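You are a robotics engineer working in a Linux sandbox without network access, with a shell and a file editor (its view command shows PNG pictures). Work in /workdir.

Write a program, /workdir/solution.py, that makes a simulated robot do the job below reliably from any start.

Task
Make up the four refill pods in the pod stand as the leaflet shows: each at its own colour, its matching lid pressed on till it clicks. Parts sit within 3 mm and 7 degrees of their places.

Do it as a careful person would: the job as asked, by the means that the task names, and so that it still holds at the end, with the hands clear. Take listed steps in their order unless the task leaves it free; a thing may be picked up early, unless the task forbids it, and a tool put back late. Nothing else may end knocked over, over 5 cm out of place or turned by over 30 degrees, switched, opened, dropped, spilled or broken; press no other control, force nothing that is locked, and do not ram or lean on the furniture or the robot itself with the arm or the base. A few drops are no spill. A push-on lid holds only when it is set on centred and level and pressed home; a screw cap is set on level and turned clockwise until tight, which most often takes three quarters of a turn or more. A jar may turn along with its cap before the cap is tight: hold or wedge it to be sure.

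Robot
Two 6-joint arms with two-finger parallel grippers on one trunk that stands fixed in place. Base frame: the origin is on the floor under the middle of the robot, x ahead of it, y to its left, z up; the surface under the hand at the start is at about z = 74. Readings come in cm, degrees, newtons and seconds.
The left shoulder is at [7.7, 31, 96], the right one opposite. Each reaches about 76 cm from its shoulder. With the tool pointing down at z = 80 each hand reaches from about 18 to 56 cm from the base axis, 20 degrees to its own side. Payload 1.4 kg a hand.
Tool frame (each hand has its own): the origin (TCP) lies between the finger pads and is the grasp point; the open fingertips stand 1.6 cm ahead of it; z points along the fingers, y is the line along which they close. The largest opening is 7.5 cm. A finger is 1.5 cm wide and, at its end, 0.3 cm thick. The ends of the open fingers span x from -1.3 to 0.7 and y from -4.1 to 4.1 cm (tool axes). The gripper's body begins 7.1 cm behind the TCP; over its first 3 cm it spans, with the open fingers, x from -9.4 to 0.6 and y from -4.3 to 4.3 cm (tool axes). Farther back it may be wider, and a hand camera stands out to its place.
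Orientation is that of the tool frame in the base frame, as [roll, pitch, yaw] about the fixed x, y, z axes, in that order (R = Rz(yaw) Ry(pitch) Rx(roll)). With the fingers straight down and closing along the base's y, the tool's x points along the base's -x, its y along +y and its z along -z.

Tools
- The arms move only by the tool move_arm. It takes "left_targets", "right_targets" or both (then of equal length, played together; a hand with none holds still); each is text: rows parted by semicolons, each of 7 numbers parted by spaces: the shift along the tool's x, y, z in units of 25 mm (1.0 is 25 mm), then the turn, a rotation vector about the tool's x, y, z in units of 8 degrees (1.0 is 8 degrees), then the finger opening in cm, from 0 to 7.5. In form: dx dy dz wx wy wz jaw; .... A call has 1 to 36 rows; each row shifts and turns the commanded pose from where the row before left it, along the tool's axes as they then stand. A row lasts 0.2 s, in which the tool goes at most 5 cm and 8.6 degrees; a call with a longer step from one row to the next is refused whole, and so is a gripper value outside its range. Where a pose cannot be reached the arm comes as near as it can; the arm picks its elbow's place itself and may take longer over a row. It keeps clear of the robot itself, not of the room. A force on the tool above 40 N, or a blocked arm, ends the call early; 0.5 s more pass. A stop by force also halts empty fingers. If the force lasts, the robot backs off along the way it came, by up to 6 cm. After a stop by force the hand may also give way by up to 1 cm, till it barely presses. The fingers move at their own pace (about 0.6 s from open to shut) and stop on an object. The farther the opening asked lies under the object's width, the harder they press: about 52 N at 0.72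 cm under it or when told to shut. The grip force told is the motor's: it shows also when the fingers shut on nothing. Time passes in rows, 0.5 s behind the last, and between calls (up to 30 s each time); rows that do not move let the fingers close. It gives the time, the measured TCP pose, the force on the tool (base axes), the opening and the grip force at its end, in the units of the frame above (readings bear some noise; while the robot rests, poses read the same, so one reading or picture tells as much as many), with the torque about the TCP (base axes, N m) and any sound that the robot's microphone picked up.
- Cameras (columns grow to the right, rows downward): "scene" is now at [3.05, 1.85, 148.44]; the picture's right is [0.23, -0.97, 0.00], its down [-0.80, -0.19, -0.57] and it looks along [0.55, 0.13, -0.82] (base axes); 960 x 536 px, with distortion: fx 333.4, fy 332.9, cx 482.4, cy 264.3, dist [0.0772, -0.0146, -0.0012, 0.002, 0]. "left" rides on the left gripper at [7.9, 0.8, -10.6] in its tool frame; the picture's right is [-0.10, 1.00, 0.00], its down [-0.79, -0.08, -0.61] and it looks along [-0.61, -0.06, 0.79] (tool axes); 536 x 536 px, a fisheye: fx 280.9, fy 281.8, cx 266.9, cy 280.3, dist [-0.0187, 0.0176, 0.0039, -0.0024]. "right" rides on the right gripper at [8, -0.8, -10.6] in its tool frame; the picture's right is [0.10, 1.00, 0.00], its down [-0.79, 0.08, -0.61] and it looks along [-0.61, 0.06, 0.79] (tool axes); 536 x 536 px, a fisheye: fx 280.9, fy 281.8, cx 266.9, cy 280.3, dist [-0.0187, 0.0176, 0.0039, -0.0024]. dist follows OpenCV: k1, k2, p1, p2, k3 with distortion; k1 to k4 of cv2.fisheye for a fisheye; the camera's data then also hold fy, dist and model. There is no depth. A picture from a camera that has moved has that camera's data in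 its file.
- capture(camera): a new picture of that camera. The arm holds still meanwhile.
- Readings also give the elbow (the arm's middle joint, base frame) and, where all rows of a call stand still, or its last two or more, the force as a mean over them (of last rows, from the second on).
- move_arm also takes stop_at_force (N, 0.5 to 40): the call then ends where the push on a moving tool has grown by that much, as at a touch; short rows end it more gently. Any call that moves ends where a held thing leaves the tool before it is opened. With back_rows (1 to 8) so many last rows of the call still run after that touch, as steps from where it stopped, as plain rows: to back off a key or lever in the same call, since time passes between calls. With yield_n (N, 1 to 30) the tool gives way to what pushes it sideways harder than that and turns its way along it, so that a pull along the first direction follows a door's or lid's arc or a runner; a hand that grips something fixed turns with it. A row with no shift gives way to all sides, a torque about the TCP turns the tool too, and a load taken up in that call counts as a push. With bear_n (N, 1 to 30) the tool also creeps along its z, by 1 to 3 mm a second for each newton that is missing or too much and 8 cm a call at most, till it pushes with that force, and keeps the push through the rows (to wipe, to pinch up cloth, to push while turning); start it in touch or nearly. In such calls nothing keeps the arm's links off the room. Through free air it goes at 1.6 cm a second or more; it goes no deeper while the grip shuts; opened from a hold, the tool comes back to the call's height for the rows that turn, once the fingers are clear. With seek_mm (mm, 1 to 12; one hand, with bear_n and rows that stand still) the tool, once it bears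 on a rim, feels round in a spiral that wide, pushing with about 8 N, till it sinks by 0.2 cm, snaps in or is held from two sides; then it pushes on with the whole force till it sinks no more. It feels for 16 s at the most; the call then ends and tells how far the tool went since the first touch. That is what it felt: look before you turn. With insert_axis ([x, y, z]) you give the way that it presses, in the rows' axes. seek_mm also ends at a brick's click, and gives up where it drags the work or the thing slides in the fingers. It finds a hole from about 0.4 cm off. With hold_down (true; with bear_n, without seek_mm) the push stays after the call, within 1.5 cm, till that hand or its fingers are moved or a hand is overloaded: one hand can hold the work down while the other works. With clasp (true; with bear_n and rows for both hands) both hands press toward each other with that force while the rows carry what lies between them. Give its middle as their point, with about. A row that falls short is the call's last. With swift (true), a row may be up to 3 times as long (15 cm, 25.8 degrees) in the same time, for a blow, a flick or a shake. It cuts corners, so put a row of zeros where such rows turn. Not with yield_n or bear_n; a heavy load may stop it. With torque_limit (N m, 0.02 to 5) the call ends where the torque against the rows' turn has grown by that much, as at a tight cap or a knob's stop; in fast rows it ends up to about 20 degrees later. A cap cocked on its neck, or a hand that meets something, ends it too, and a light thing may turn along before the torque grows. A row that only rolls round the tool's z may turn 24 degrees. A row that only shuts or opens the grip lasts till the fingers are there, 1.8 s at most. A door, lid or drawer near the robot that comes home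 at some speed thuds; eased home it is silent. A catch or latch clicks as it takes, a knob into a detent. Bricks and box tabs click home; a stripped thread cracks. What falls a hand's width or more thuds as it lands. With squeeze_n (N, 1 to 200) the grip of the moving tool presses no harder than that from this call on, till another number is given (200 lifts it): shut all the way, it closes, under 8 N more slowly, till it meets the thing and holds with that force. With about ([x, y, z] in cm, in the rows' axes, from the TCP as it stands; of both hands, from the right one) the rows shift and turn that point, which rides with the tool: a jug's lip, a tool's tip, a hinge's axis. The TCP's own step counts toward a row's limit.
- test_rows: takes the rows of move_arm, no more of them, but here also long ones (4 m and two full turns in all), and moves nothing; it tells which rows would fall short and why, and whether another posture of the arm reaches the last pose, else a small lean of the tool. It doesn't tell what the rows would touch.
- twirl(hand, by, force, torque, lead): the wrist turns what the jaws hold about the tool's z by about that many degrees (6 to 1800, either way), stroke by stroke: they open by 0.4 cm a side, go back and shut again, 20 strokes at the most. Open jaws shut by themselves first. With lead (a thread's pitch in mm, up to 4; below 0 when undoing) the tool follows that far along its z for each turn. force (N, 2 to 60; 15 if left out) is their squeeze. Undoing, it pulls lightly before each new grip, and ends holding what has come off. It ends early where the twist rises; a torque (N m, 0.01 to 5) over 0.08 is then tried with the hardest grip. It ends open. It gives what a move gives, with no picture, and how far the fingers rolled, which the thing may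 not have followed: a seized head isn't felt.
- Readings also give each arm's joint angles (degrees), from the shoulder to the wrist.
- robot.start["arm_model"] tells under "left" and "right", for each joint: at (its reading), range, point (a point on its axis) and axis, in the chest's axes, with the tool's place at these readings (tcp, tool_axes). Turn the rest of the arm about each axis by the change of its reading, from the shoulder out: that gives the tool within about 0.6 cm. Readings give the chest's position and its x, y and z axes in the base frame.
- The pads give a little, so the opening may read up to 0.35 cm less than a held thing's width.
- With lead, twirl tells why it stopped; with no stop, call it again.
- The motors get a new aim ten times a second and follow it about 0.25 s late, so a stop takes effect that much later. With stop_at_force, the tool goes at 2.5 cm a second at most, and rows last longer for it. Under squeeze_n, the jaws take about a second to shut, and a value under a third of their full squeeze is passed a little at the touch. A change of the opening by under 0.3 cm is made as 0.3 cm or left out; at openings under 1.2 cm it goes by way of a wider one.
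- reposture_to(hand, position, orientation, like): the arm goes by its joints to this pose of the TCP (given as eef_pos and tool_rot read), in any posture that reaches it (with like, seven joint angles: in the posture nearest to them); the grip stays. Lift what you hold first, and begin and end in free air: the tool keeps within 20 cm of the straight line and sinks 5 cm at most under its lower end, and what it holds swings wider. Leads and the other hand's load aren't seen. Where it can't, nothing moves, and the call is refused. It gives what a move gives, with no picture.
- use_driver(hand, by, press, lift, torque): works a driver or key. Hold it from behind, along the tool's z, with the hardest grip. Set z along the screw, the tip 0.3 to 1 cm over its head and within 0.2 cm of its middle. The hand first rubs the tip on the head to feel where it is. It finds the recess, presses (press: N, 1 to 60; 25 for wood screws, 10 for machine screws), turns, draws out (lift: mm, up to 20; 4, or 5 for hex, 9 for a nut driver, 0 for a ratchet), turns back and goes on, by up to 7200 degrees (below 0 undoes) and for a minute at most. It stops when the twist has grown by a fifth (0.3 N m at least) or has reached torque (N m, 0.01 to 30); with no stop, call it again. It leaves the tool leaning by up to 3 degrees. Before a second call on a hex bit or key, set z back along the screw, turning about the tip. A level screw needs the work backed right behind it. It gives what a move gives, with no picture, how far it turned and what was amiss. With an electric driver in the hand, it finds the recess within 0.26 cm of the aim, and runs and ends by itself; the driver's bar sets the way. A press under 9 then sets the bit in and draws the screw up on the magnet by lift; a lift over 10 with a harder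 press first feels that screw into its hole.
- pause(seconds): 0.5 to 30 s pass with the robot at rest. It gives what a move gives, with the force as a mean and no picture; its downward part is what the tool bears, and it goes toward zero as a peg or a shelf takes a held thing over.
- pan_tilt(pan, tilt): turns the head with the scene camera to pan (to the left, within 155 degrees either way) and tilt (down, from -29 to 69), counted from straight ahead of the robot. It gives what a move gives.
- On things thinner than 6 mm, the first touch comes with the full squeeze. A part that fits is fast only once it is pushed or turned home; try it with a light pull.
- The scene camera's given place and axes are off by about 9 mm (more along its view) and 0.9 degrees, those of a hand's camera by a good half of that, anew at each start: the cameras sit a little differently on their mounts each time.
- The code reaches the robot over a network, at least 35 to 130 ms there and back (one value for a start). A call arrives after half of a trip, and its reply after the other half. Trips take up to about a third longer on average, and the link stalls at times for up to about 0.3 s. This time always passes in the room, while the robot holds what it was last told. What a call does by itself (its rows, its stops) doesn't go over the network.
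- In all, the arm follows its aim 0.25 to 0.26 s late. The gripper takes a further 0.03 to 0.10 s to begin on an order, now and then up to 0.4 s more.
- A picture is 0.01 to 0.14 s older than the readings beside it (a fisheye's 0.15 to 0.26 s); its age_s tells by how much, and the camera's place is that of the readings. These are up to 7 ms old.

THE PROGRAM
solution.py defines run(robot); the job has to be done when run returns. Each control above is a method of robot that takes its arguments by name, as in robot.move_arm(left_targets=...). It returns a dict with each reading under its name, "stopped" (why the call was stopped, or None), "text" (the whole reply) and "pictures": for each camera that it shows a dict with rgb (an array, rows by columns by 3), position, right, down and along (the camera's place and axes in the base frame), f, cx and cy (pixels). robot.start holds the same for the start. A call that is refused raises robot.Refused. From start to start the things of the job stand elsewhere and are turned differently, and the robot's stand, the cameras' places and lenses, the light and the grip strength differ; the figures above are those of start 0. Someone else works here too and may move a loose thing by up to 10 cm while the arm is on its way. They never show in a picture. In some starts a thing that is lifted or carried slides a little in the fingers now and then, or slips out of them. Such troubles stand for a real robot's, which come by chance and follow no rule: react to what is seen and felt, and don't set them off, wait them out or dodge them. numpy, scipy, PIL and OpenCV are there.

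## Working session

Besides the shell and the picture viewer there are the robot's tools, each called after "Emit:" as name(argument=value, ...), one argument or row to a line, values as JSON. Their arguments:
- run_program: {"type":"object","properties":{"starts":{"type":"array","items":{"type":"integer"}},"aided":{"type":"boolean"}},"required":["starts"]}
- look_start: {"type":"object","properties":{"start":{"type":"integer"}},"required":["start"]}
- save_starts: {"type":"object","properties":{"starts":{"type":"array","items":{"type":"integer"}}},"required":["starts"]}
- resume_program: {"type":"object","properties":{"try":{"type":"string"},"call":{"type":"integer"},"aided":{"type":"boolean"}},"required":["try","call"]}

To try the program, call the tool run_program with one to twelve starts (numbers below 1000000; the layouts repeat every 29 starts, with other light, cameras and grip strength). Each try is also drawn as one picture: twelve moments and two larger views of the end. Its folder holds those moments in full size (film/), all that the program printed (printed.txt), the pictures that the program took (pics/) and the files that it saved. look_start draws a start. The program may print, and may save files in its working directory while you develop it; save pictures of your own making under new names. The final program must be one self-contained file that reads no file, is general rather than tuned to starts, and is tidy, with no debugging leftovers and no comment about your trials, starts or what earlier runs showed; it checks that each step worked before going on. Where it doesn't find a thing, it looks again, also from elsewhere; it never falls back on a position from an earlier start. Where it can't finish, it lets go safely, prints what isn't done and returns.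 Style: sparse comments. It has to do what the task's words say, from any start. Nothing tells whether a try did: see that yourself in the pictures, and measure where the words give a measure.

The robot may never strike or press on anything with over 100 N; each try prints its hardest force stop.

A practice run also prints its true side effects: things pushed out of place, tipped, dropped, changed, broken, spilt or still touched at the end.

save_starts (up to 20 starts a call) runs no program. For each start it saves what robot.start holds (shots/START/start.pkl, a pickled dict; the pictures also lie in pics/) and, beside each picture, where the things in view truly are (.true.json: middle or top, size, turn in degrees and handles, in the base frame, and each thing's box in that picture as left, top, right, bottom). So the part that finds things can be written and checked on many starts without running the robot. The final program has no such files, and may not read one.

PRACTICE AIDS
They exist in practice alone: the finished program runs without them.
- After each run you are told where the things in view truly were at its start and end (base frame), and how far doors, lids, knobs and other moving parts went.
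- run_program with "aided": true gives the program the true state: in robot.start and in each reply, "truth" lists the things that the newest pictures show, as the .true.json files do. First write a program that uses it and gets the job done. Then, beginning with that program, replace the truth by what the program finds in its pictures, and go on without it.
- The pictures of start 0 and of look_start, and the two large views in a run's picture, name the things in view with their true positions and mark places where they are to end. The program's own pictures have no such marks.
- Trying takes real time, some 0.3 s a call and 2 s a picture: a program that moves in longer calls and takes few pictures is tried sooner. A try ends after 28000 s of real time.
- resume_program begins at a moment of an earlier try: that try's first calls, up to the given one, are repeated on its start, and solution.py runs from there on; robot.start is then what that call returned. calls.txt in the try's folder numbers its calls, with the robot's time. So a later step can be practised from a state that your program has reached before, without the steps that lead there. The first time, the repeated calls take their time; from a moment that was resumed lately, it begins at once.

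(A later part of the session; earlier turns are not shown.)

Emit:
run_program(
  starts=[1],
  aided=true,
)

```text
start 1: the program ran to its end; ended at 26 s after 32 calls; force stops 0; side effects: none; picture: runs/004_start1/film.png
truly, at the start (base frame, cm): pod stand middle [48.7, 20.0, 75.8], turned -76.0 degrees; pod cup middle [54.0, 45.7, 76.1], turned 0.0 degrees; coffee basket middle [46.3, 60.9, 76.3], turned 0.0 degrees; spreader disc middle [43.5, -2.1, 75.0], turned 0.0 degrees; pod cup middle [46.3, 68.5, 76.1], turned 0.0 degrees; coffee basket middle [46.4, 45.7, 76.3], turned 0.0 degrees; spreader disc middle [43.5, -17.3, 75.0], turned 0.0 degrees; pod cup middle [46.4, 53.3, 76.1], turned 0.0 degrees; coffee basket middle [53.9, 68.5, 76.3], turned 0.0 degrees; spreader disc middle [51.1, -9.7, 75.0], turned 0.0 degrees; pod cup middle [53.9, 60.9, 76.1], turned 0.0 degrees; coffee basket middle [54.0, 53.3, 76.3], turned 0.0 degrees; spreader disc middle [51.1, -24.9, 75.0], turned 0.0 degrees; pod lid middle [43.5, -24.9, 75.6], turned 0.0 degrees; pod lid middle [51.1, -2.1, 75.6], turned 0.0 degrees; pod lid middle [43.5, -9.7, 75.6], turned 0.0 degrees
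truly, at the end (base frame, cm): pod stand middle [48.7, 20.0, 75.8], turned -76.0 degrees; pod cup middle [54.0, 45.7, 76.1], turned 0.0 degrees; coffee basket middle [46.3, 60.9, 76.3], turned 0.0 degrees; spreader disc middle [43.5, -2.1, 75.0], turned 0.0 degrees; pod cup middle [46.3, 68.5, 76.1], turned 0.0 degrees; coffee basket middle [46.4, 45.7, 76.3], turned 0.0 degrees; spreader disc middle [43.5, -17.3, 75.0], turned 0.0 degrees; pod cup middle [46.4, 53.3, 76.1], turned 0.0 degrees; coffee basket middle [53.9, 68.5, 76.3], turned 0.0 degrees; spreader disc middle [51.1, -9.7, 75.0], turned 0.0 degrees; pod cup middle [53.9, 60.9, 76.1], turned 0.0 degrees; coffee basket middle [54.0, 53.3, 76.3], turned 0.0 degrees; spreader disc middle [51.1, -24.9, 75.0], turned 0.0 degrees; pod lid middle [43.5, -24.9, 75.6], turned 0.0 degrees; pod lid middle [51.1, -2.1, 75.6], turned 0.0 degrees; pod lid middle [43.5, -9.7, 75.6], turned 0.0 degrees
  0.1] [-3.9, -1.5, 1.1] 20.0 None []
right [43.5 -2.1 77.5] -> [-0.03  0.12  0.29] [0.3 0.  0.2] [0.1, 1.1, 1.0] 21.3 None []
right [43.5 -2.1 90. ] -> [-0.15 -0.12 -0.91] [0.1 0.  0. ] [3.4, 2.2, 0.1] 23.3 None []
right [47.7 23.8 88. ] -> [ -4.38 -25.7    1.13] [  0.2  -0.1 -44.5] [-3.3, -1.4, 0.2] 24.1 None []
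right [55. 20. 92.] -> [ -9.21 -29.55   0.94] [  0.5   0.3 -44.4] [1.9, 1.1, 0.2] 25.9 None []
[{'name': 'pod stand', 'centre': [48.7, 20.0, 75.8], 'size': [32.0, 8.0, 3.6], 'yaw': -76.0, 'tilt': 0, 'foot_top_z': [74.0, 77.6]}, {'name': 'pod cup', 'centre': [54.0, 45.7, 76.1], 'size': [5.1, 5.1, 3.5], 'yaw': 0.0, 'tilt': 0, 'foot_top_z': [74.4, 77.9]}, {'name': 'coffee basket', 'centre': [46.3, 60.9, 76.3], 'size': [3.7, 3.7, 3.8], 'yaw': 0.0, 'tilt': 0, 'foot_top_z': [74.4, 78.2]}, {'name': 'spreader disc', 'centre': [43.5, -2.1, 75.0], 'size': [3.1, 3.1, 1.2], 'yaw': 0.0, 'tilt': 0, 'foot_top_z': [74.4, 75.6]}, {'name': 'pod cup', 'centre': [46.3, 68.5, 76.1], 'size': [5.1, 5.1, 3.5], 'yaw': 0.0, 'tilt': 0, 'foot_top_z': [74.4, 77.9]}, {'name': 'coffee basket', 'centre': [46.4, 45.7, 76.3], 'size': [3.7, 3.7, 3.8], 'yaw': 0.0, 'tilt': 0, 'foot_top_z': [74.4, 78.2]}, {'name': 'spreader disc', 'centre': [43.5, -17.3, 75.0], 'size': [3.1, 3.1, 1.2], 'yaw': 0.0, 'tilt': 0, 'foot_top_z': [74.4, 75.6]}, {'name': 'pod cup', 'centre': [46.4, 53.3, 76.1], 'size': [5.1, 5.1, 3.5], 'yaw': 0.0, 'tilt': 0, 'foot_top_z': [74.4, 77.9]}, {'name': 'coffee basket', 'centre': [53.9, 68.5, 76.3], 'size': [3.7, 3.7, 3.8], 'yaw': 0.0, 'tilt': 0, 'foot_top_z': [74.4, 78.2]}, {'name': 'spreader disc', 'centre': [51.1, -9.7, 75.0], 'size': [3.1, 3.1, 1.2], 'yaw': 0.0, 'tilt': 0, 'foot_top_z': [74.4, 75.6]}, {'name': 'pod cup', 'centre': [53.9, 60.9, 76.1], 'size': [5.1, 5.1, 3.5], 'yaw': 0.0, 'tilt': 0, 'foot_top_z': [74.4, 77.9]}, {'name': 'coffee basket', 'centre': [54.0, 53.3, 76.3], 'size': [3.7, 3.7, 3.8], 'yaw': 0.0, 'tilt': 0, 'foot_top_z': [74.4, 78.2]}, {'name': 'spreader disc', 'centre': [51.1, -24.9, 75.0], 'size': [3.1, 3.1, 1.2], 'yaw': 0.0, 'tilt': 0, 'foot_top_z': [74.4, 75.6]},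 {'name': 'pod lid', 'centre': [43.5, -24.9, 75.6], 'size': [5.1, 5.1, 2.4], 'yaw': 0.0, 'tilt': 0, 'foot_top_z': [74.4, 76.7]}, {'name': 'pod lid', 'centre': [51.1, -2.1, 75.6], 'size': [5.1, 5.1, 2.4], 'yaw': 0.0, 'tilt': 0, 'foot_top_z': [74.4, 76.7]}, {'name': 'pod lid', 'centre': [43.5, -9.7, 75.6], 'size': [5.1, 5.1, 2.4], 'yaw': 0.0, 'tilt': 0, 'foot_top_z': [74.4, 76.7]}]
```

```bash
cd /workdir/runs/004_start1; ls . pics film; cut -c1-300 printed.txt; cut -c1-200 calls.txt | tail -8
```

```text
.:
calls.txt
film
film.png
pics
printed.txt
solution.py

film:
00_0s.png
01_5s.png
02_5s.png
03_11s.png
04_11s.png
05_18s.png
06_18s.png
07_23s.png
08_23s.png
09_26s.png
10_26s.png
11_26s.png

pics:
000_left.json
000_left.png
000_right.json
000_right.png
000_scene.json
000_scene.png
003_left.json
003_left.png
005_left.json
005_left.png
011_left.json
011_left.png
015_left.json
015_left.png
017_left.json
017_left.png
022_right.json
022_right.png
024_right.json
024_right.png
026_right.json
026_right.png
028_right.json
028_right.png
031_right.json
031_right.png
033_right.json
033_right.png
035_right.json
035_right.png
036_scene.json
036_scene.png
[{'name': 'pod stand', 'centre': [48.7, 20.0, 75.8], 'size': [32.0, 8.0, 3.6], 'yaw': -76.0, 'tilt': 0, 'foot_top_z': [74.0, 77.6]}, {'name': 'pod cup', 'centre': [54.0, 45.7, 76.1], 'size': [5.1, 5.1, 3.5], 'yaw': 0.0, 'tilt': 0, 'foot_top_z': [74.4, 77.9]}, {'name': 'coffee basket', 'centre': [46.
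left [40. 45. 92.] -> [-0.04  0.11  0.11] [-0.   0.  -0.1] [-3.5, -1.7, 0.0] 1.7 None []
time: 1.7
left_eef_pos: [39.96, 45.11, 92.11]
left_tool_rot: [-180.0, 0.0, 179.9]
left_wrist_force: [-3.5, -1.7, 0.0]
left_moment: [0.01, -0.01, 0.04]
left_grip_width: 7.5
left_finger_force: 0.0
left_joint angles: [-21.5, 32.3, 0.0, 76.5, 71.2, 90.0, -21.6]
left_elbow: [21.01, 35.89, 118.32]
right_eef_pos: [33.85, -20.36, 96.54]
right_tool_rot: [179.7, 0.1, -179.8]
right_wrist_force: [0.0, 0.7, -0.1]
right_moment: [-0.01, 0.02, -0.01]
right_grip_width: 7.5
right_finger_force: 0.1
right_joint angles: [16.5, 14.0, 0.0, 92.1, 73.7, 89.7, 16.4]
right_elbow: [13.99, -27.59, 121.6]
left joints allow a turn about the tool's z of: [100.0, -140.0]
chest position: [-0.0, -0.01, 96.0]
chest axes: [[1.0, 0.0, 0.0], [0.0, 1.0, 0.0], [0.0, 0.0, 1.0]]
head pan, tilt: [9.1, 57.6]
dict_keys(['stopped', 'text', 'time', 'left_eef_pos', 'left_tool_rot', 'left_wrist_force', 'left_moment', 'left_grip_width', 'left_finger_force', 'left_joint angles', 'left_elbow', 'right_eef_pos', 'right_tool_rot', 'right_wrist_force', 'right_moment', 'right_grip_width', 'right_finger_force', 'righ
left [46.4 53.3 86. ] -> [-0.01  0.01  0.17] [ 0.3 -0.4  0.2] [0.4, -0.8, 0.4] 3.3 None []
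taken dict_keys(['stopped', 'text', 'taken', 'truth', 'pictures'])
left [46.4 53.3 81. ] -> [-0.01 -0.02  0.21] [ 0.2 -0.3  0.1] [1.6, 0.7, 0.9] 4.3 None []
left [46.4 53.3 81. ] -> [-0.03 -0.03  0.17] [ 0.2 -0.2  0.1] [0.5, -0.1, 0.0] 5.1 None []
left [46.4 53.3 81. ] -> [-0.03 -0.03  0.17] [ 0.2 -0.2  0.1] [0.5, 0.7, -0.1] 5.9 None []
left [46.4 53.3 81. ] -> [-0.03 -0.03  0.16] [ 0.2 -0.2  0.1] [-0.1, 0.0, 0.3] 6.6 None []
left [46.4 45.7 81. ] -> [-0.02 -0.17 -0.18] [-0.1  0.2 -0.3] [2.5, 0.5, -0.8] 7.7 None []
left [46.4 45.7 88. ] -> [-0.17 -0.2  -0.3 ] [-0.1  0.1 -0.2] [-0.4, 0.0, -1.3] 8.9 None []
left [47.7 23.8 88. ] -> [-0.21 -0.32  0.08] [-0.5 -0.3 -0.3] [-1.5, 0.3, -0.1] 11.1 None []
left [47.7 23.8 81. ] -> [-0.16 -0.23  0.32] [-0.4 -0.2 -0.2] [0.2, 0.2, 0.9] 12.3 None []
left [47.7 23.8 92. ] -> [-0.11 -0.18 -0.06] [-0.3  0.3 -0.1] [-0.2, -0.3, -1.4] 13.7 None []
left [35. 45. 96.] -> [ 0.17 -0.02 -0.2 ] [ 0.2 -0.1  0.2] [1.0, 0.9, -0.2] 16.1 None []
right [43.5 -9.7 86. ] -> [ 0.07  0.09 -0.05] [ 0.1 -0.1  0.1] [-2.6, -1.5, -0.1] 17.8 None []
right [43.5 -9.7 80. ] -> [0.03 0.05 0.21] [0.1 0.  0. ] [-1.0, 0.3, 0.7] 18.8 None []
right [43.5 -2.1 80. ] -> [-0.04  0.06  0.15] [0.2 0.  0.1] [-3.9, -1.5, 1.1] 20.0 None []
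right [43.5 -2.1 77.5] -> [-0.03  0.12  0.29] [0.3 0.  0.2] [0.1, 1.1, 1.0] 21.3 None []
right [43.5 -2.1 90. ] -> [-0.15 -0.12 -0.91] [0.1 0.  0. ] [3.4, 2.2, 0.1] 23.3 None []
right [47.7 23.8 88. ] -> [ -4.38 -25.7    1.13] [  0.2  -0.1 -44.5] [-3.3, -1.4, 0.2] 24.1 None []
right [55. 20. 92.] -> [ -9.21 -29.55   0.94] [  0.5   0.3 -44.4] [1.9, 1.1, 0.2] 25.9 None []
[{'name': 'pod stand', 'centre': [48.7, 20.0, 75.8], 'size': [32.0, 8.0, 3.6], 'yaw': -76.0, 'tilt': 0, 'foot_top_z': [74.0, 77.6]}, {'name': 'pod cup', 'centre': [54.0, 45.7, 76.1], 'size': [5.1, 5.1, 3.5], 'yaw': 0.0, 'tilt': 0, 'foot_top_z': [74.4, 77.9]}, {'name': 'coffee basket', 'centre': [46.
25 21.4 s capture
26 23.3 s move_arm
27 23.4 s capture
28 24.1 s move_arm
29 24.2 s capture
30 25.9 s move_arm
31 26.0 s capture
32 26.1 s capture
```

```bash
cd /workdir; cat > tmp/sheet.py <<'E'
import sys,cv2,numpy as np
# usage: sheet.py out cols scale files...
out,cols,sc=sys.argv[1],int(sys.argv[2]),float(sys.argv[3])
ims=[]
for f in sys.argv[4:]:
    im=cv2.imread(f); im=cv2.resize(im,None,fx=sc,fy=sc,interpolation=cv2.INTER_CUBIC if sc>1 else cv2.INTER_AREA)
    cv2.putText(im,f.split('/')[-1][:-4],(5,20),0,0.6,(0,255,255),2); ims.append(im)
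h=max(i.shape[0] for i in ims); w=max(i.shape[1] for i in ims)
ims=[cv2.copyMakeBorder(i,0,h-i.shape[0],0,w-i.shape[1],cv2.BORDER_CONSTANT) for i in ims]
while len(ims)%cols: ims.append(np.zeros_like(ims[0]))
cv2.imwrite(out,np.vstack([np.hstack(ims[i:i+cols]) for i in range(0,len(ims),cols)]))
E
P=runs/004_start1/pics; python3 tmp/sheet.py tmp/a.png 3 1 $P/003_left.png $P/005_left.png $P/011_left.png $P/015_left.png $P/017_left.png $P/022_right.png $P/024_right.png $P/028_right.png $P/031_right.png; cat runs/004_start1/calls.txt | head -12
```

```text
1 1.7 s move_arm
2 3.3 s move_arm
3 3.4 s capture
4 4.3 s move_arm
5 4.3 s capture
6 5.1 s move_arm
7 5.9 s move_arm
8 6.6 s move_arm
9 7.7 s move_arm
10 7.8 s capture
11 8.9 s move_arm
12 11.1 s move_arm
```

View /workdir/tmp/a.png

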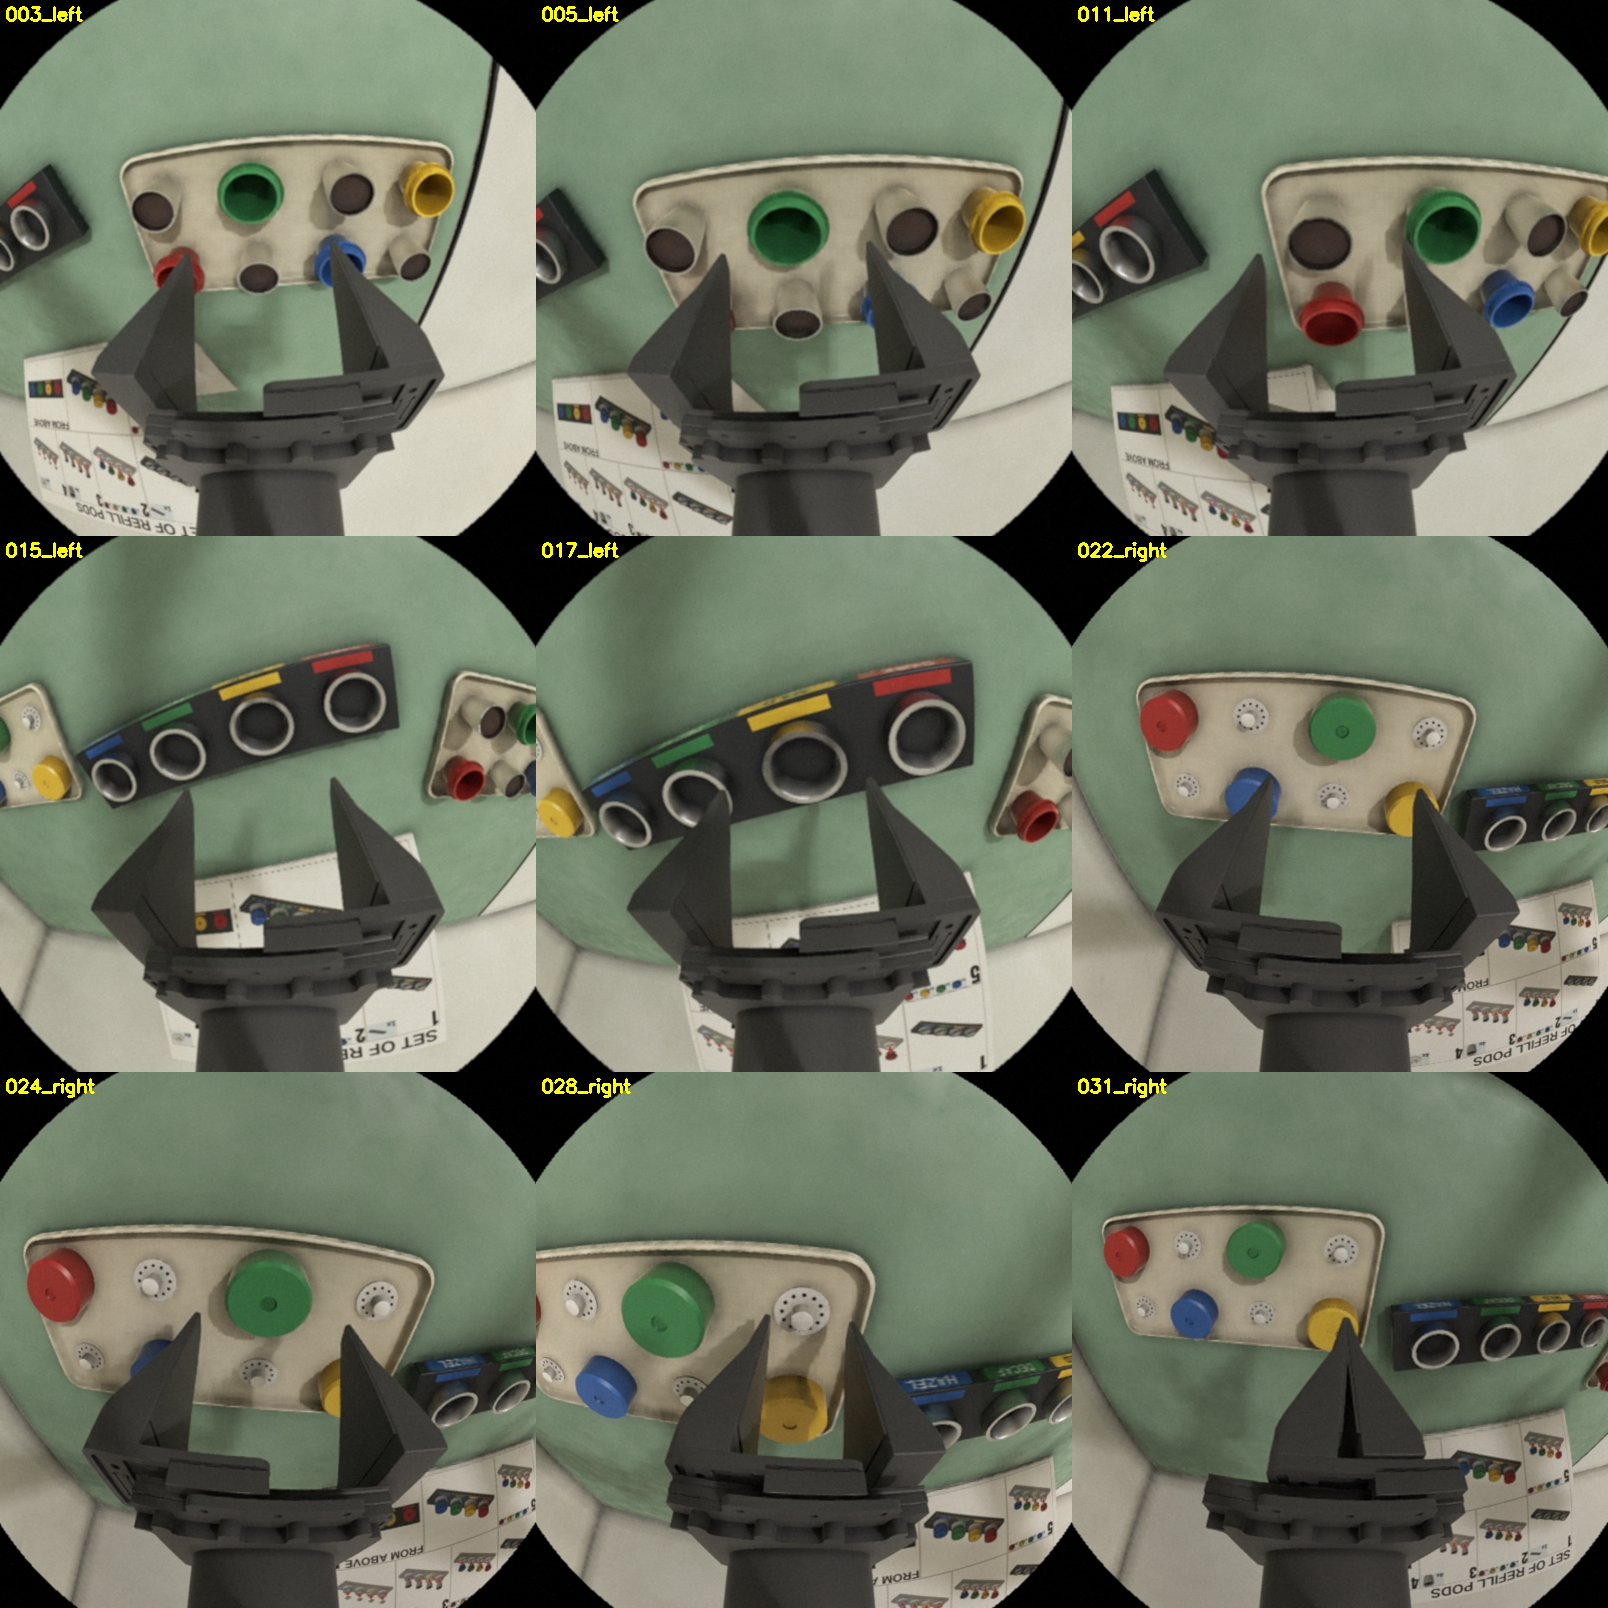

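```bash
cd /workdir; cat > tmp/crop.py <<'E'
import sys,cv2,numpy as np
# usage: crop.py out cols scale half file:x:y ...
out,cols,sc,h=sys.argv[1],int(sys.argv[2]),float(sys.argv[3]),int(sys.argv[4])
ims=[]
for a in sys.argv[5:]:
    f,x,y=a.split(':'); x=int(x);y=int(y)
    im=cv2.copyMakeBorder(cv2.imread(f),h,h,h,h,cv2.BORDER_CONSTANT)[y:y+2*h,x:x+2*h]
    im=cv2.resize(im,None,fx=sc,fy=sc,interpolation=cv2.INTER_CUBIC)
    cv2.putText(im,f.split('/')[-1][:-4],(5,15),0,0.5,(0,255,255),1); ims.append(im)
while len(ims)%cols: ims.append(np.zeros_like(ims[0]))
cv2.imwrite(out,np.vstack([np.hstack(ims[i:i+cols]) for i in range(0,len(ims),cols)]))
E
P=runs/004_start1/pics; python3 tmp/crop.py tmp/a.png 3 4 60 $P/005_left.png:252:230 $P/011_left.png:260:310 $P/011_left.png:248:235 $P/017_left.png:268:220 $P/028_right.png:266:240 $P/028_right.png:132:240
cat > kin.py <<'E'
import numpy as np, pickle
from scipy.spatial.transform import Rotation as Rot
class Arm:
    def __init__(s,start,h):
        m=start['arm_model'][h]; k=[0,1,3,4,5,6]
        s.at=np.array(m['at'])[k]; s.rng=np.array(m['range'])[k]; s.pt=np.array(m['point'])[k]+start['chest position']; s.ax=np.array(m['axis'])[k]
        s.tcp=np.array(m['tcp'])+start['chest position']; s.R=np.array(m['tool_axes']).T
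    def fk(s,q):
        R=np.eye(3);t=np.zeros(3);P=[];A=[]
        for i in range(6):
            P.append(R@s.pt[i]+t);A.append(R@s.ax[i])
            Ri=Rot.from_rotvec(s.ax[i]*np.radians(q[i]-s.at[i])).as_matrix()
            t=t+R@(s.pt[i]-Ri@s.pt[i]);R=R@Ri
        return R@s.tcp+t,R@s.R,np.array(P),np.array(A)
    def ik(s,p,R,q=None):
        q=s.at.copy() if q is None else np.array(q,float)
        for it in range(60):
            p0,R0,P,A=s.fk(q)
            e=np.r_[p-p0,20*Rot.from_matrix(R@R0.T).as_rotvec()]
            if np.linalg.norm(e)<1e-3:break
            J=np.vstack([np.cross(A,p0-P).T,20*A.T])
            dq=np.degrees(np.linalg.solve(J.T@J+0.5*np.eye(6),J.T@e))
            dq*=min(1,20/np.abs(dq).max())
            q=np.clip(q+dq,s.rng[:,0],s.rng[:,1])
        return q,np.linalg.norm(e)
def tool(yaw,tilt):
    return Rot.from_euler('ZY',[yaw,180-tilt],degrees=True).as_matrix()
if __name__=='__main__':
    st=pickle.load(open('shots/1/start.pkl','rb'))
    a=Arm(st,'left'); print(tool(0,0).round(2),tool(0,30).round(2))
    print(a.fk([-21.5,32.3,76.5,71.2,90,-21.6])[:2])
    for tilt in (0,10,20,25,30,35,40):
        for z in (76,80,86):
            last=None
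            for r in np.arange(30,80,0.5):
                q,e=a.ik(np.array([6+r,30,z]),tool(0,tilt),None if last is None else last[1])
                if e>0.02: break
                last=(r,q)
            print(tilt,z,last[0],last[1].round(0))
E
python3 kin.py
```

```text
[[-1.  0.  0.]
 [ 0.  1.  0.]
 [-0.  0. -1.]] [[-0.87  0.    0.5 ]
 [ 0.    1.    0.  ]
 [-0.5   0.   -0.87]]
(array([39.9674254 , 45.10964382, 92.06402259]), array([[-1.00001192e+00,  1.79155567e-03, -7.64848584e-05],
       [ 1.79066364e-03,  1.00004636e+00,  1.93432689e-05],
       [ 1.96797297e-05,  1.92064772e-05, -1.00003444e+00]]))
0 76 49.0 [-0. 83. 20. 78. 90. -0.]
0 80 48.5 [-0. 78. 21. 82. 90. -0.]
0 86 47.0 [-0. 68. 26. 86. 90. -0.]
10 76 53.0 [-0. 79. 26. 65. 90. -0.]
10 80 52.5 [-0. 75. 26. 70. 90. -0.]
10 86 51.0 [-0. 67. 28. 75. 90. -0.]
20 76 57.5 [-0. 83. 19. 58. 90. -0.]
20 80 57.0 [-0. 78. 20. 62. 90. -0.]
20 86 55.5 [-0. 69. 25. 66. 90. -0.]
25 76 59.5 [-0. 81. 23. 51. 90. -0.]
25 80 59.0 [-0. 76. 25. 54. 90. -0.]
25 86 57.5 [-0. 67. 29. 59. 90. -0.]
30 76 61.5 [-0. 81. 25. 44. 90. -0.]
30 80 61.0 [-0. 76. 27. 47. 90. -0.]
30 86 60.0 [-0. 71. 23. 56. 90. -0.]
35 76 63.5 [-0. 82. 25. 38. 90. -0.]
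35 80 63.0 [-0. 76. 29. 41. 90. -0.]
35 86 62.0 [-0. 70. 27. 48. 90. -0.]
40 76 65.5 [-0. 84. 24. 33. 90. -0.]
40 80 65.0 [-0. 77. 29. 34. 90. -0.]
40 86 64.0 [-0. 70. 29. 41. 90. -0.]
```

View /workdir/tmp/a.png

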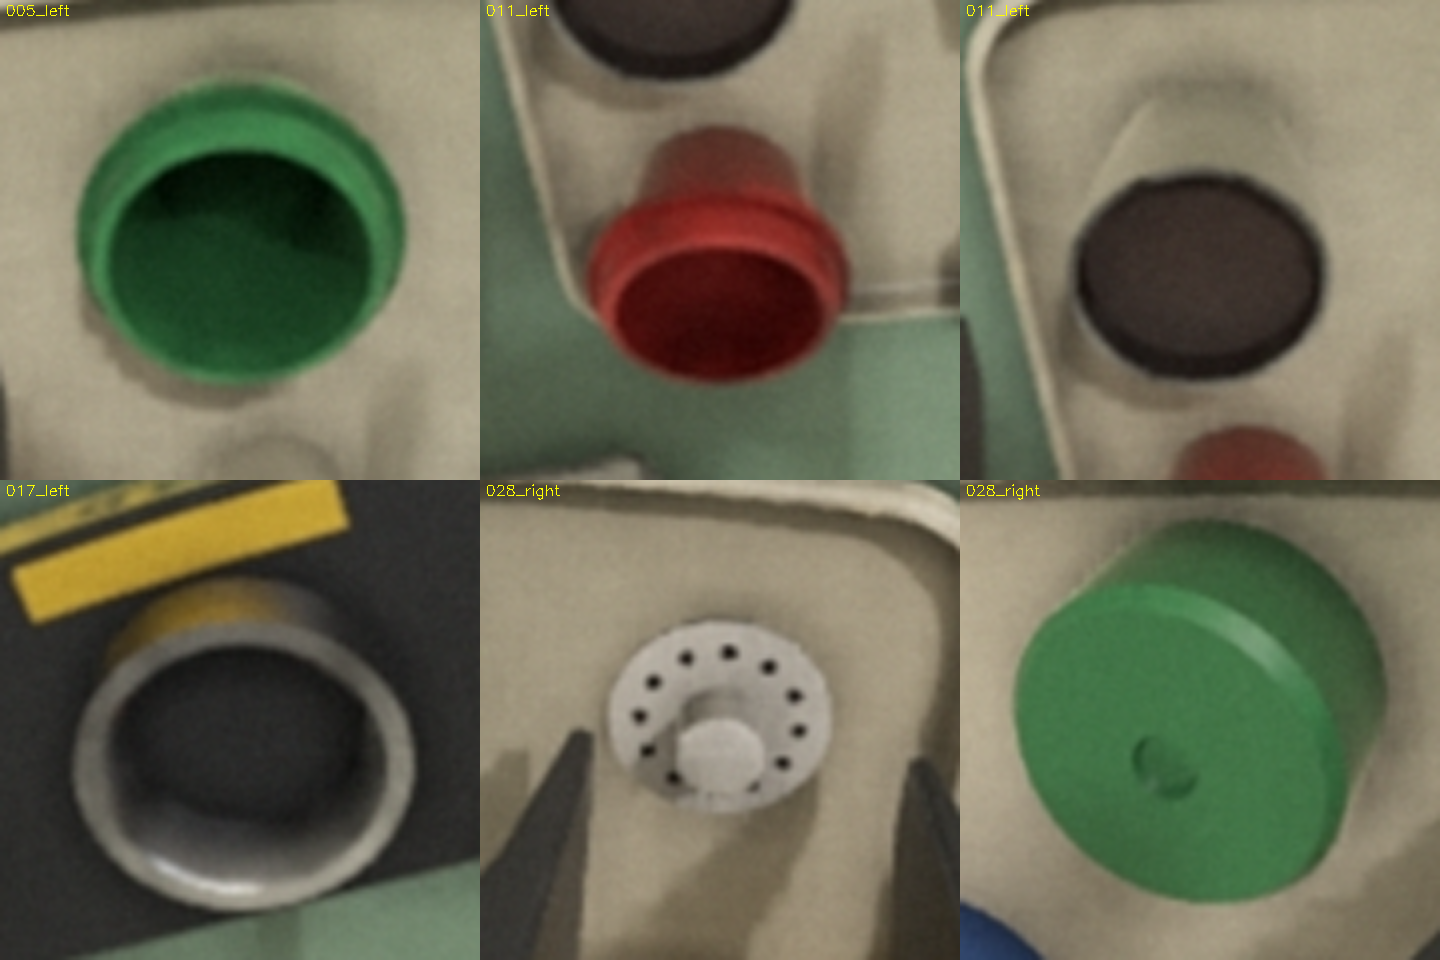

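```bash
cd /workdir; cat > base0.py <<'E'
import numpy as np, time, json, pickle
from scipy.spatial.transform import Rotation as Rot
def R_of(rpy): return Rot.from_euler('xyz',rpy,degrees=True).as_matrix()
def tool(yaw,tilt): return Rot.from_euler('ZY',[yaw,180-tilt],degrees=True).as_matrix()
class Arm:
    def __init__(s,start,h):
        m=start['arm_model'][h]; k=[0,1,3,4,5,6]
        s.at=np.array(m['at'])[k]; s.rng=np.array(m['range'])[k]; s.pt=np.array(m['point'])[k]+start['chest position']; s.ax=np.array(m['axis'])[k]
        s.tcp=np.array(m['tcp'])+start['chest position']; s.R=np.array(m['tool_axes']).T
    def fk(s,q):
        R=np.eye(3);t=np.zeros(3);P=[];A=[]
        for i in range(6):
            P.append(R@s.pt[i]+t);A.append(R@s.ax[i])
            Ri=Rot.from_rotvec(s.ax[i]*np.radians(q[i]-s.at[i])).as_matrix()
            t=t+R@(s.pt[i]-Ri@s.pt[i]);R=R@Ri
        return R@s.tcp+t,R@s.R,np.array(P),np.array(A)
    def ik(s,p,R,q=None):
        q=s.at.copy() if q is None else np.array(q,float)
        for it in range(60):
            p0,R0,P,A=s.fk(q)
            e=np.r_[p-p0,20*Rot.from_matrix(R@R0.T).as_rotvec()]
            if np.linalg.norm(e)<1e-2:break
            J=np.vstack([np.cross(A,p0-P).T,20*A.T])
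            dq=np.degrees(np.linalg.solve(J.T@J+0.5*np.eye(6),J.T@e))
            dq*=min(1,20/np.abs(dq).max())
            q=np.clip(q+dq,s.rng[:,0],s.rng[:,1])
        return q,np.linalg.norm(e)
def rows_between(p,R,p1,R1,jaw,step=3.0,astep=7.0):
    rv=Rot.from_matrix(R.T@R1).as_rotvec()
    n=int(max(1,np.ceil(np.linalg.norm(p1-p)/step),np.ceil(np.degrees(np.linalg.norm(rv))/astep)))
    out=[];Rc=R.copy()
    for i in range(n):
        d=Rc.T@((p1-p)/n)/2.5; w=np.degrees(rv/n)/8
        out.append(' '.join(f'{v:.5f}' for v in [*d,*w,jaw])); Rc=Rc@Rot.from_rotvec(rv/n).as_matrix()
    return out
class X:
    def __init__(s,robot):
        s.robot=robot; st=robot.start; s.log=[]; s.last=st
        s.cmd={h:(np.array(st[h+'_eef_pos']),R_of(st[h+'_tool_rot'])) for h in('left','right')}
        s.arm={h:Arm(st,h) for h in s.cmd} if 'arm_model' in st else None
    def az(s,h,p): return np.degrees(np.arctan2(p[1]-(30 if h=='left' else -30),p[0]-6))
    def go(s,h,p,R,jaw=7.5,step=3.0,hold=0,**k):
        p=np.array(p,float)
        r=s.robot.move_arm(**{h+'_targets':';'.join(rows_between(*s.cmd[h],p,R,jaw,step)+[f'0 0 0 0 0 0 {jaw}']*hold)},**k)
        s.cmd[h]=(p,R); s.last=r
        e=Rot.from_matrix(R_of(r[h+'_tool_rot'])@R.T).as_rotvec(degrees=True)
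        d=np.array(r[h+'_eef_pos'])-p
        print(h,p.round(1),'->',np.round(d,2),e.round(1),r[h+'_wrist_force'],r[h+'_grip_width'],r['time'],r['stopped'])
        extra=[l for l in r['text'].split('\n') if not l.startswith(('left_','right_','time','chest','head','left joints','right joints'))]
        if extra: print('   ',extra)
        if r['stopped'] or np.linalg.norm(d)>2: s.cmd[h]=(np.array(r[h+'_eef_pos']),R_of(r[h+'_tool_rot']))
        return r
    def snap(s,h,tag=''):
        r=s.robot.capture(camera=h); pic=r['pictures'][h]
        s.log.append(dict(cam=h,tag=tag,pic=pic,read={k:v for k,v in s.last.items() if k not in('pictures','text','truth')},truth=r.get('truth')))
        return pic
    def save(s):
        pickle.dump(dict(start={k:v for k,v in s.robot.start.items()},log=s.log),open('log.pkl','wb'))
E
cat base0.py > solution.py; cat >> solution.py <<'E'
def run(robot):
    x=X(robot); T=robot.start['truth']; rng=np.random.default_rng(0)
    st=[t for t in T if t['name']=='pod stand'][0]
    u=np.array([np.cos(np.radians(st['yaw'])),np.sin(np.radians(st['yaw']))])
    def view(h,xy,z,tilt,dyaw=0,jaw=7.5):
        p=np.array([*xy,z]); R=tool(x.az(h,p)+dyaw,tilt)
        if x.arm[h].ik(p,R)[1]>0.05: print('no',p,tilt); return
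        x.go(h,p,R,jaw,hold=1); x.snap(h)
    cups=np.array([t['centre'][:2] for t in T if t['name']=='pod cup']); c=cups.mean(0)
    for jaw in (0,2,4,6): view('left',c-[10,8],92,10,0,jaw)
    for d,z,tilt,dy in [((-2,-5),92,20,0),((-4,-8),85,10,0),((-4,-8),82,25,0),((3,-3),82,35,0),((-4,4),82,30,-20),((-3,-6),82,15,-50),((-3,-6),82,15,40),((-5,-8),90,0,0)]:
        view('left',c+d,z,tilt,dy)
    c=np.array(st['centre'][:2])
    for k,z,tilt,dy in [(0,92,15,0),(0,86,0,0),(0,83,15,0),(1,82,30,0),(-1,82,30,0),(1,82,20,40),(-1,82,20,-40),(0,82,10,70),(0,82,10,-70),(0,90,20,0)]:
        view('left',c+u*k*8,z,tilt,dy)
    d=np.array([t['centre'][:2] for t in T if t['name']=='spreader disc']); c=d.mean(0)
    view('left',c+[-3,16],90,25,0); view('left',c+[-3,14],82,35,0)
    view('left',(35,30),95,10,0); view('left',(30,45),95,0,0)
    for jaw in (0,2,4,6): view('right',c-[5,0],92,10,0,jaw)
    for dd,z,tilt,dy in [((0,0),86,10,0),((-3,-4),81,0,0),((-3,4),80,15,0),((3,4),80,30,0),((3,-6),80,25,-20),((-3,0),81,15,-50),((-3,0),81,15,40),((0,12),86,30,0),((-10,12),86,10,0)]:
        view('right',c+dd,z,tilt,dy)
    x.snap('scene'); x.save()
E
```

```text
(no output)
```

Emit:
run_program(
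  starts=[1,7],
  aided=true,
)

```text
start 1: the program ran to its end; ended at 76 s after 79 calls; force stops 0; side effects: none; picture: runs/005_start1/film.png
truly, at the start (base frame, cm): pod stand middle [48.7, 20.0, 75.8], turned -76.0 degrees; pod cup middle [54.0, 45.7, 76.1], turned 0.0 degrees; coffee basket middle [46.3, 60.9, 76.3], turned 0.0 degrees; spreader disc middle [43.5, -2.1, 75.0], turned 0.0 degrees; pod cup middle [46.3, 68.5, 76.1], turned 0.0 degrees; coffee basket middle [46.4, 45.7, 76.3], turned 0.0 degrees; spreader disc middle [43.5, -17.3, 75.0], turned 0.0 degrees; pod cup middle [46.4, 53.3, 76.1], turned 0.0 degrees; coffee basket middle [53.9, 68.5, 76.3], turned 0.0 degrees; spreader disc middle [51.1, -9.7, 75.0], turned 0.0 degrees; pod cup middle [53.9, 60.9, 76.1], turned 0.0 degrees; coffee basket middle [54.0, 53.3, 76.3], turned 0.0 degrees; spreader disc middle [51.1, -24.9, 75.0], turned 0.0 degrees; pod lid middle [43.5, -24.9, 75.6], turned 0.0 degrees; pod lid middle [51.1, -2.1, 75.6], turned 0.0 degrees; pod lid middle [43.5, -9.7, 75.6], turned 0.0 degrees
truly, at the end (base frame, cm): pod stand middle [48.7, 20.0, 75.8], turned -76.0 degrees; pod cup middle [54.0, 45.7, 76.1], turned 0.0 degrees; coffee basket middle [46.3, 60.9, 76.3], turned 0.0 degrees; spreader disc middle [43.5, -2.1, 75.0], turned 0.0 degrees; pod cup middle [46.3, 68.5, 76.1], turned 0.0 degrees; coffee basket middle [46.4, 45.7, 76.3], turned 0.0 degrees; spreader disc middle [43.5, -17.3, 75.0], turned 0.0 degrees; pod cup middle [46.4, 53.3, 76.1], turned 0.0 degrees; coffee basket middle [53.9, 68.5, 76.3], turned 0.0 degrees; spreader disc middle [51.1, -9.7, 75.0], turned 0.0 degrees; pod cup middle [53.9, 60.9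, 76.1], turned 0.0 degrees; coffee basket middle [54.0, 53.3, 76.3], turned 0.0 degrees; spreader disc middle [51.1, -24.9, 75.0], turned 0.0 degrees; pod lid middle [43.5, -24.9, 75.6], turned 0.0 degrees; pod lid middle [51.1, -2.1, 75.6], turned 0.0 degrees; pod lid middle [43.5, -9.7, 75.6], turned 0.0 degrees
   0.1 -0.3] [-2.7, 0.8, 0.7] 7.5 23.4 None
left [48.7 20.  86. ] -> [ 0.03 -0.03  0.2 ] [-0.  -0.2 -0.3] [-2.3, 0.6, -0.4] 7.5 24.8 None
left [48.7 20.  83. ] -> [-0.06 -0.02  0.  ] [ 0.   0.1 -0. ] [1.6, -1.0, 0.0] 7.5 26.2 None
left [50.6 12.2 82. ] -> [-0.07 -0.09 -0.07] [-0.1  0.3 -0.1] [2.0, -0.2, -1.3] 7.5 27.7 None
left [46.8 27.8 82. ] -> [-0.09 -0.12  0.09] [0.1 0.4 0.3] [-0.3, 0.2, 0.2] 7.5 29.7 None
left [50.6 12.2 82. ] -> [ 0.09 -0.26  0.16] [-0.2  0.1 -0.6] [-2.7, 0.6, -1.2] 7.5 31.7 None
left [46.8 27.8 82. ] -> [-0.06  0.06  0.  ] [ 0.  -0.3  0.5] [1.1, -0.3, -0.2] 7.5 34.3 None
left [48.7 20.  82. ] -> [0.09 0.   0.07] [-0.1 -0.1 -0.4] [0.6, 0.2, 1.2] 7.5 38.1 None
left [48.7 20.  82. ] -> [-0.02 -0.03 -0.07] [0.2 0.1 0.1] [-1.3, 0.6, -1.4] 7.5 42.9 None
left [48.7 20.  90. ] -> [-0.01 -0.06 -0.11] [ 0.1  0.3 -0.7] [0.9, -1.1, 0.0] 7.5 45.9 None
left [44.3  2.5 90. ] -> [-0.18  0.05 -0.15] [ 0.1  0.4 -0.1] [-0.9, 1.1, -1.5] 7.5 48.1 None
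left [44.3  0.5 82. ] -> [-0.07  0.09  0.02] [-0.   0.1  0.1] [-0.7, 0.7, 0.6] 7.5 49.6 None
left [35. 30. 95.] -> [-0.08 -0.13 -0.06] [-0.   0.2  0.1] [-0.4, -0.2, -0.8] 7.5 52.8 None
left [30. 45. 95.] -> [ 0.05 -0.1   0.1 ] [ 0.2 -0.1  0.1] [-0.6, -1.3, 0.0] 7.5 54.8 None
right [ 42.3 -13.5  92. ] -> [-0.11 -0.11 -0.09] [ 0.   0.1 -0.4] [-1.8, -0.8, 0.0] 0.0 56.4 None
right [ 42.3 -13.5  92. ] -> [-0.08 -0.13 -0.13] [-0.   0.1 -0.1] [-1.2, -0.7, -1.1] 2.0 57.6 None
right [ 42.3 -13.5  92. ] -> [-0.09 -0.13 -0.11] [-0.   0.1 -0.2] [0.4, 0.4, -0.5] 4.0 58.9 None
right [ 42.3 -13.5  92. ] -> [-0.1  -0.13 -0.14] [-0.1  0.2 -0.2] [1.4, -0.3, -0.4] 6.0 60.1 None
right [ 47.3 -13.5  86. ] -> [-0.12 -0.15  0.02] [-0.1  0.3 -0.2] [-1.8, -1.3, -0.3] 7.5 61.5 None
right [ 44.3 -17.5  81. ] -> [-0.1   0.06  0.1 ] [ 0.  -0.1  0.1] [0.5, 0.1, 1.0] 7.5 62.9 None
right [44.3 -9.5 80. ] -> [-0.08  0.06 -0.14] [ 0.   0.4 -0. ] [2.7, 1.7, -0.8] 7.5 64.5 None
right [50.3 -9.5 80. ] -> [-0.07  0.04  0.02] [-0.   0.2 -0.1] [1.5, -0.2, -0.2] 7.5 65.9 None
right [ 50.3 -19.5  80. ] -> [ 0.04  0.15 -0.15] [-0.1  0.   0.1] [-0.2, -0.2, -0.2] 7.5 67.7 None
right [ 44.3 -13.5  81. ] -> [-0.1   0.13 -0.03] [0.  0.  0.3] [0.0, -1.0, -0.5] 7.5 69.3 None
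right [ 44.3 -13.5  81. ] -> [0.07 0.   0.08] [-0.3 -0.5 -0.4] [-2.2, -0.3, -0.4] 7.5 72.8 None
right [47.3 -1.5 86. ] -> [-0.1   0.09 -0.01] [0.1 0.2 0.3] [-2.8, -1.0, 0.1] 7.5 74.6 None
right [37.3 -1.5 86. ] -> [ 0.23 -0.07 -0.05] [ 0.1 -0.4  0.1] [-0.2, -0.1, -0.3] 7.5 76.2 None

start 7: the program ran to its end; ended at 78 s after 75 calls; force stops 0; side effects: none; picture: runs/005_start7/film.png
truly, at the start (base frame, cm): pod stand middle [46.5, 3.4, 75.8], turned 24.0 degrees; pod cup middle [54.7, 29.8, 76.1], turned -9.0 degrees; coffee basket middle [49.9, 45.2, 76.3], turned 1.0 degrees; spreader disc middle [49.1, -17.9, 75.0], turned -6.0 degrees; pod cup middle [50.5, 53.5, 76.1], turned -9.0 degrees; coffee basket middle [47.1, 31.0, 76.3], turned -9.0 degrees; spreader disc middle [48.5, -32.3, 75.0], turned 0.0 degrees; pod cup middle [48.3, 38.5, 76.1], turned -9.0 degrees; coffee basket middle [58.0, 52.4, 76.3], turned -9.0 degrees; spreader disc middle [56.1, -24.7, 75.0], turned 0.0 degrees; pod cup middle [56.9, 44.9, 76.1], turned -9.0 degrees; coffee basket middle [55.8, 37.4, 76.3], turned -9.0 degrees; spreader disc middle [56.1, -39.9, 75.0], turned 0.0 degrees; pod lid middle [48.5, -39.9, 75.6], turned 0.0 degrees; pod lid middle [56.1, -17.1, 75.6], turned 0.0 degrees; pod lid middle [48.5, -24.7, 75.6], turned 0.0 degrees
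truly, at the end (base frame, cm): pod stand middle [46.5, 3.4, 75.8], turned 24.0 degrees; pod cup middle [54.7, 29.8, 76.1], turned -9.0 degrees; coffee basket middle [49.9, 45.2, 76.3], turned 1.0 degrees; spreader disc middle [49.1, -17.9, 75.0], turned -6.0 degrees; pod cup middle [50.5, 53.5, 76.1], turned -9.0 degrees; coffee basket middle [47.1, 31.0, 76.3], turned -9.0 degrees; spreader disc middle [48.5, -32.3, 75.0], turned 0.0 degrees; pod cup middle [48.3, 38.5, 76.1], turned -9.0 degrees; coffee basket middle [58.0, 52.4, 76.3], turned -9.0 degrees; spreader disc middle [56.1, -24.7, 75.0], turned 0.0 degrees; pod cup middle [56.9, 44.9, 76.1], turned -9.0 degrees; coffee basket middle [55.8, 37.4, 76.3], turned -9.0 degrees; spreader disc middle [56.1, -39.9, 75.0], turned 0.0 degrees; pod lid middle [48.5, -39.9, 75.6], turned 0.0 degrees; pod lid middle [56.1, -17.1, 75.6], turned 0.0 degrees; pod lid middle [48.5, -24.7, 75.6], turned 0.0 degrees
7.6 33.7 90. ] -> [0.07 0.22 0.16] [ 0.3 -0.4  0.5] [-2.8, -0.6, -0.8] 7.5 20.7 None
left [46.5  3.4 92. ] -> [-0.04 -0.07  0.03] [-0.4 -0.1  0.2] [0.3, -0.7, 0.8] 7.5 23.7 None
no [46.5  3.4 86. ] 0
left [46.5  3.4 83. ] -> [-0.09 -0.05  0.13] [-0.3 -0.1  0.2] [-0.2, 1.0, 1.8] 7.5 25.2 None
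left [53.8  6.7 82. ] -> [-0.05  0.1  -0.14] [0.3 0.5 0. ] [-0.3, -0.8, -0.8] 7.5 26.7 None
left [39.2  0.1 82. ] -> [ 0.04  0.21 -0.09] [-0.1  0.2 -0.1] [2.1, -1.9, 0.6] 7.5 28.7 None
left [53.8  6.7 82. ] -> [0.06 0.06 0.18] [-0.5 -0.1 -0.3] [-4.2, 3.0, 0.9] 7.5 31.4 None
left [39.2  0.1 82. ] -> [ 0.27  0.1  -0.02] [ 0.  -0.2  0.4] [1.6, -1.2, -0.7] 7.5 35.1 None
left [46.5  3.4 82. ] -> [ 0.05 -0.09  0.18] [-0.2 -0.2 -0.3] [-3.3, 1.4, -0.2] 7.5 39.3 None
left [46.5  3.4 82. ] -> [ 0.12  0.04 -0.1 ] [ 0.2 -0.4  0.1] [1.9, -0.6, 0.0] 7.5 44.3 None
left [46.5  3.4 90. ] -> [-0.03  0.07 -0.08] [ 0.2  0.2 -0.6] [2.2, -0.2, 0.9] 7.5 47.4 None
no [ 49.45 -12.7   90.  ] 25
left [ 49.4 -14.7  82. ] -> [-0.04  0.06  0.23] [-0.3 -0.1  0.2] [-3.8, 2.3, -0.1] 7.5 49.8 None
left [35. 30. 95.] -> [ 0.27 -0.04 -0.12] [-0.1  0.1  0.1] [0.4, 0.3, 0.3] 7.5 54.0 None
left [30. 45. 95.] -> [0.11 0.02 0.09] [ 0.1 -0.2 -0.4] [-0.1, 0.1, 0.3] 7.5 56.0 None
right [ 47.4 -28.7  92. ] -> [-0.05 -0.08  0.  ] [ 0.2  0.  -0.3] [-3.4, -0.6, -0.4] 0.0 57.6 None
right [ 47.4 -28.7  92. ] -> [-0.01 -0.11 -0.03] [ 0.2 -0.1 -0.1] [0.6, -0.4, 0.3] 2.0 58.8 None
right [ 47.4 -28.7  92. ] -> [-0.03 -0.13 -0.07] [ 0.2  0.  -0.2] [0.6, -0.4, 0.2] 4.0 60.1 None
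right [ 47.4 -28.7  92. ] -> [-0.03 -0.15 -0.06] [ 0.2  0.  -0.2] [0.2, -0.4, 0.4] 6.01 61.3 None
right [ 52.4 -28.7  86. ] -> [-0.12 -0.17  0.06] [ 0.2  0.1 -0.2] [-2.8, 0.2, 0.4] 7.5 62.7 None
right [ 49.4 -32.7  81. ] -> [ 0.12 -0.11  0.22] [ 0.1 -0.3 -0. ] [0.6, -0.8, -0.6] 7.5 64.1 None
right [ 49.4 -24.7  80. ] -> [-0.21  0.09 -0.17] [0.1 0.4 0.1] [3.3, 0.5, -0.6] 7.5 65.6 None
right [ 55.4 -24.7  80. ] -> [-0.01  0.1   0.01] [ 0.  -0.1  0.1] [-3.2, 0.8, 0.2] 7.5 67.0 None
right [ 55.4 -34.7  80. ] -> [ 0.17 -0.03  0.21] [-0.1 -0.5  0.2] [-1.5, 0.4, -0.1] 7.5 68.8 None
right [ 49.4 -28.7  81. ] -> [-0.09  0.03 -0.18] [0.  0.1 0.2] [1.7, 0.6, -0.9] 7.5 70.5 None
right [ 49.4 -28.7  81. ] -> [ 0.1  -0.04  0.06] [ 0.1 -0.3 -0.4] [-2.1, -0.3, 1.1] 7.5 73.9 None
right [ 52.4 -16.7  86. ] -> [-0.17 -0.04 -0.18] [0.2 0.4 0.3] [0.5, 0.1, 0.0] 7.5 75.7 None
right [ 42.4 -16.7  86. ] -> [ 0.1  -0.04 -0.29] [ 0.1 -0.2  0.1] [2.1, 1.0, 0.5] 7.5 77.4 None
```

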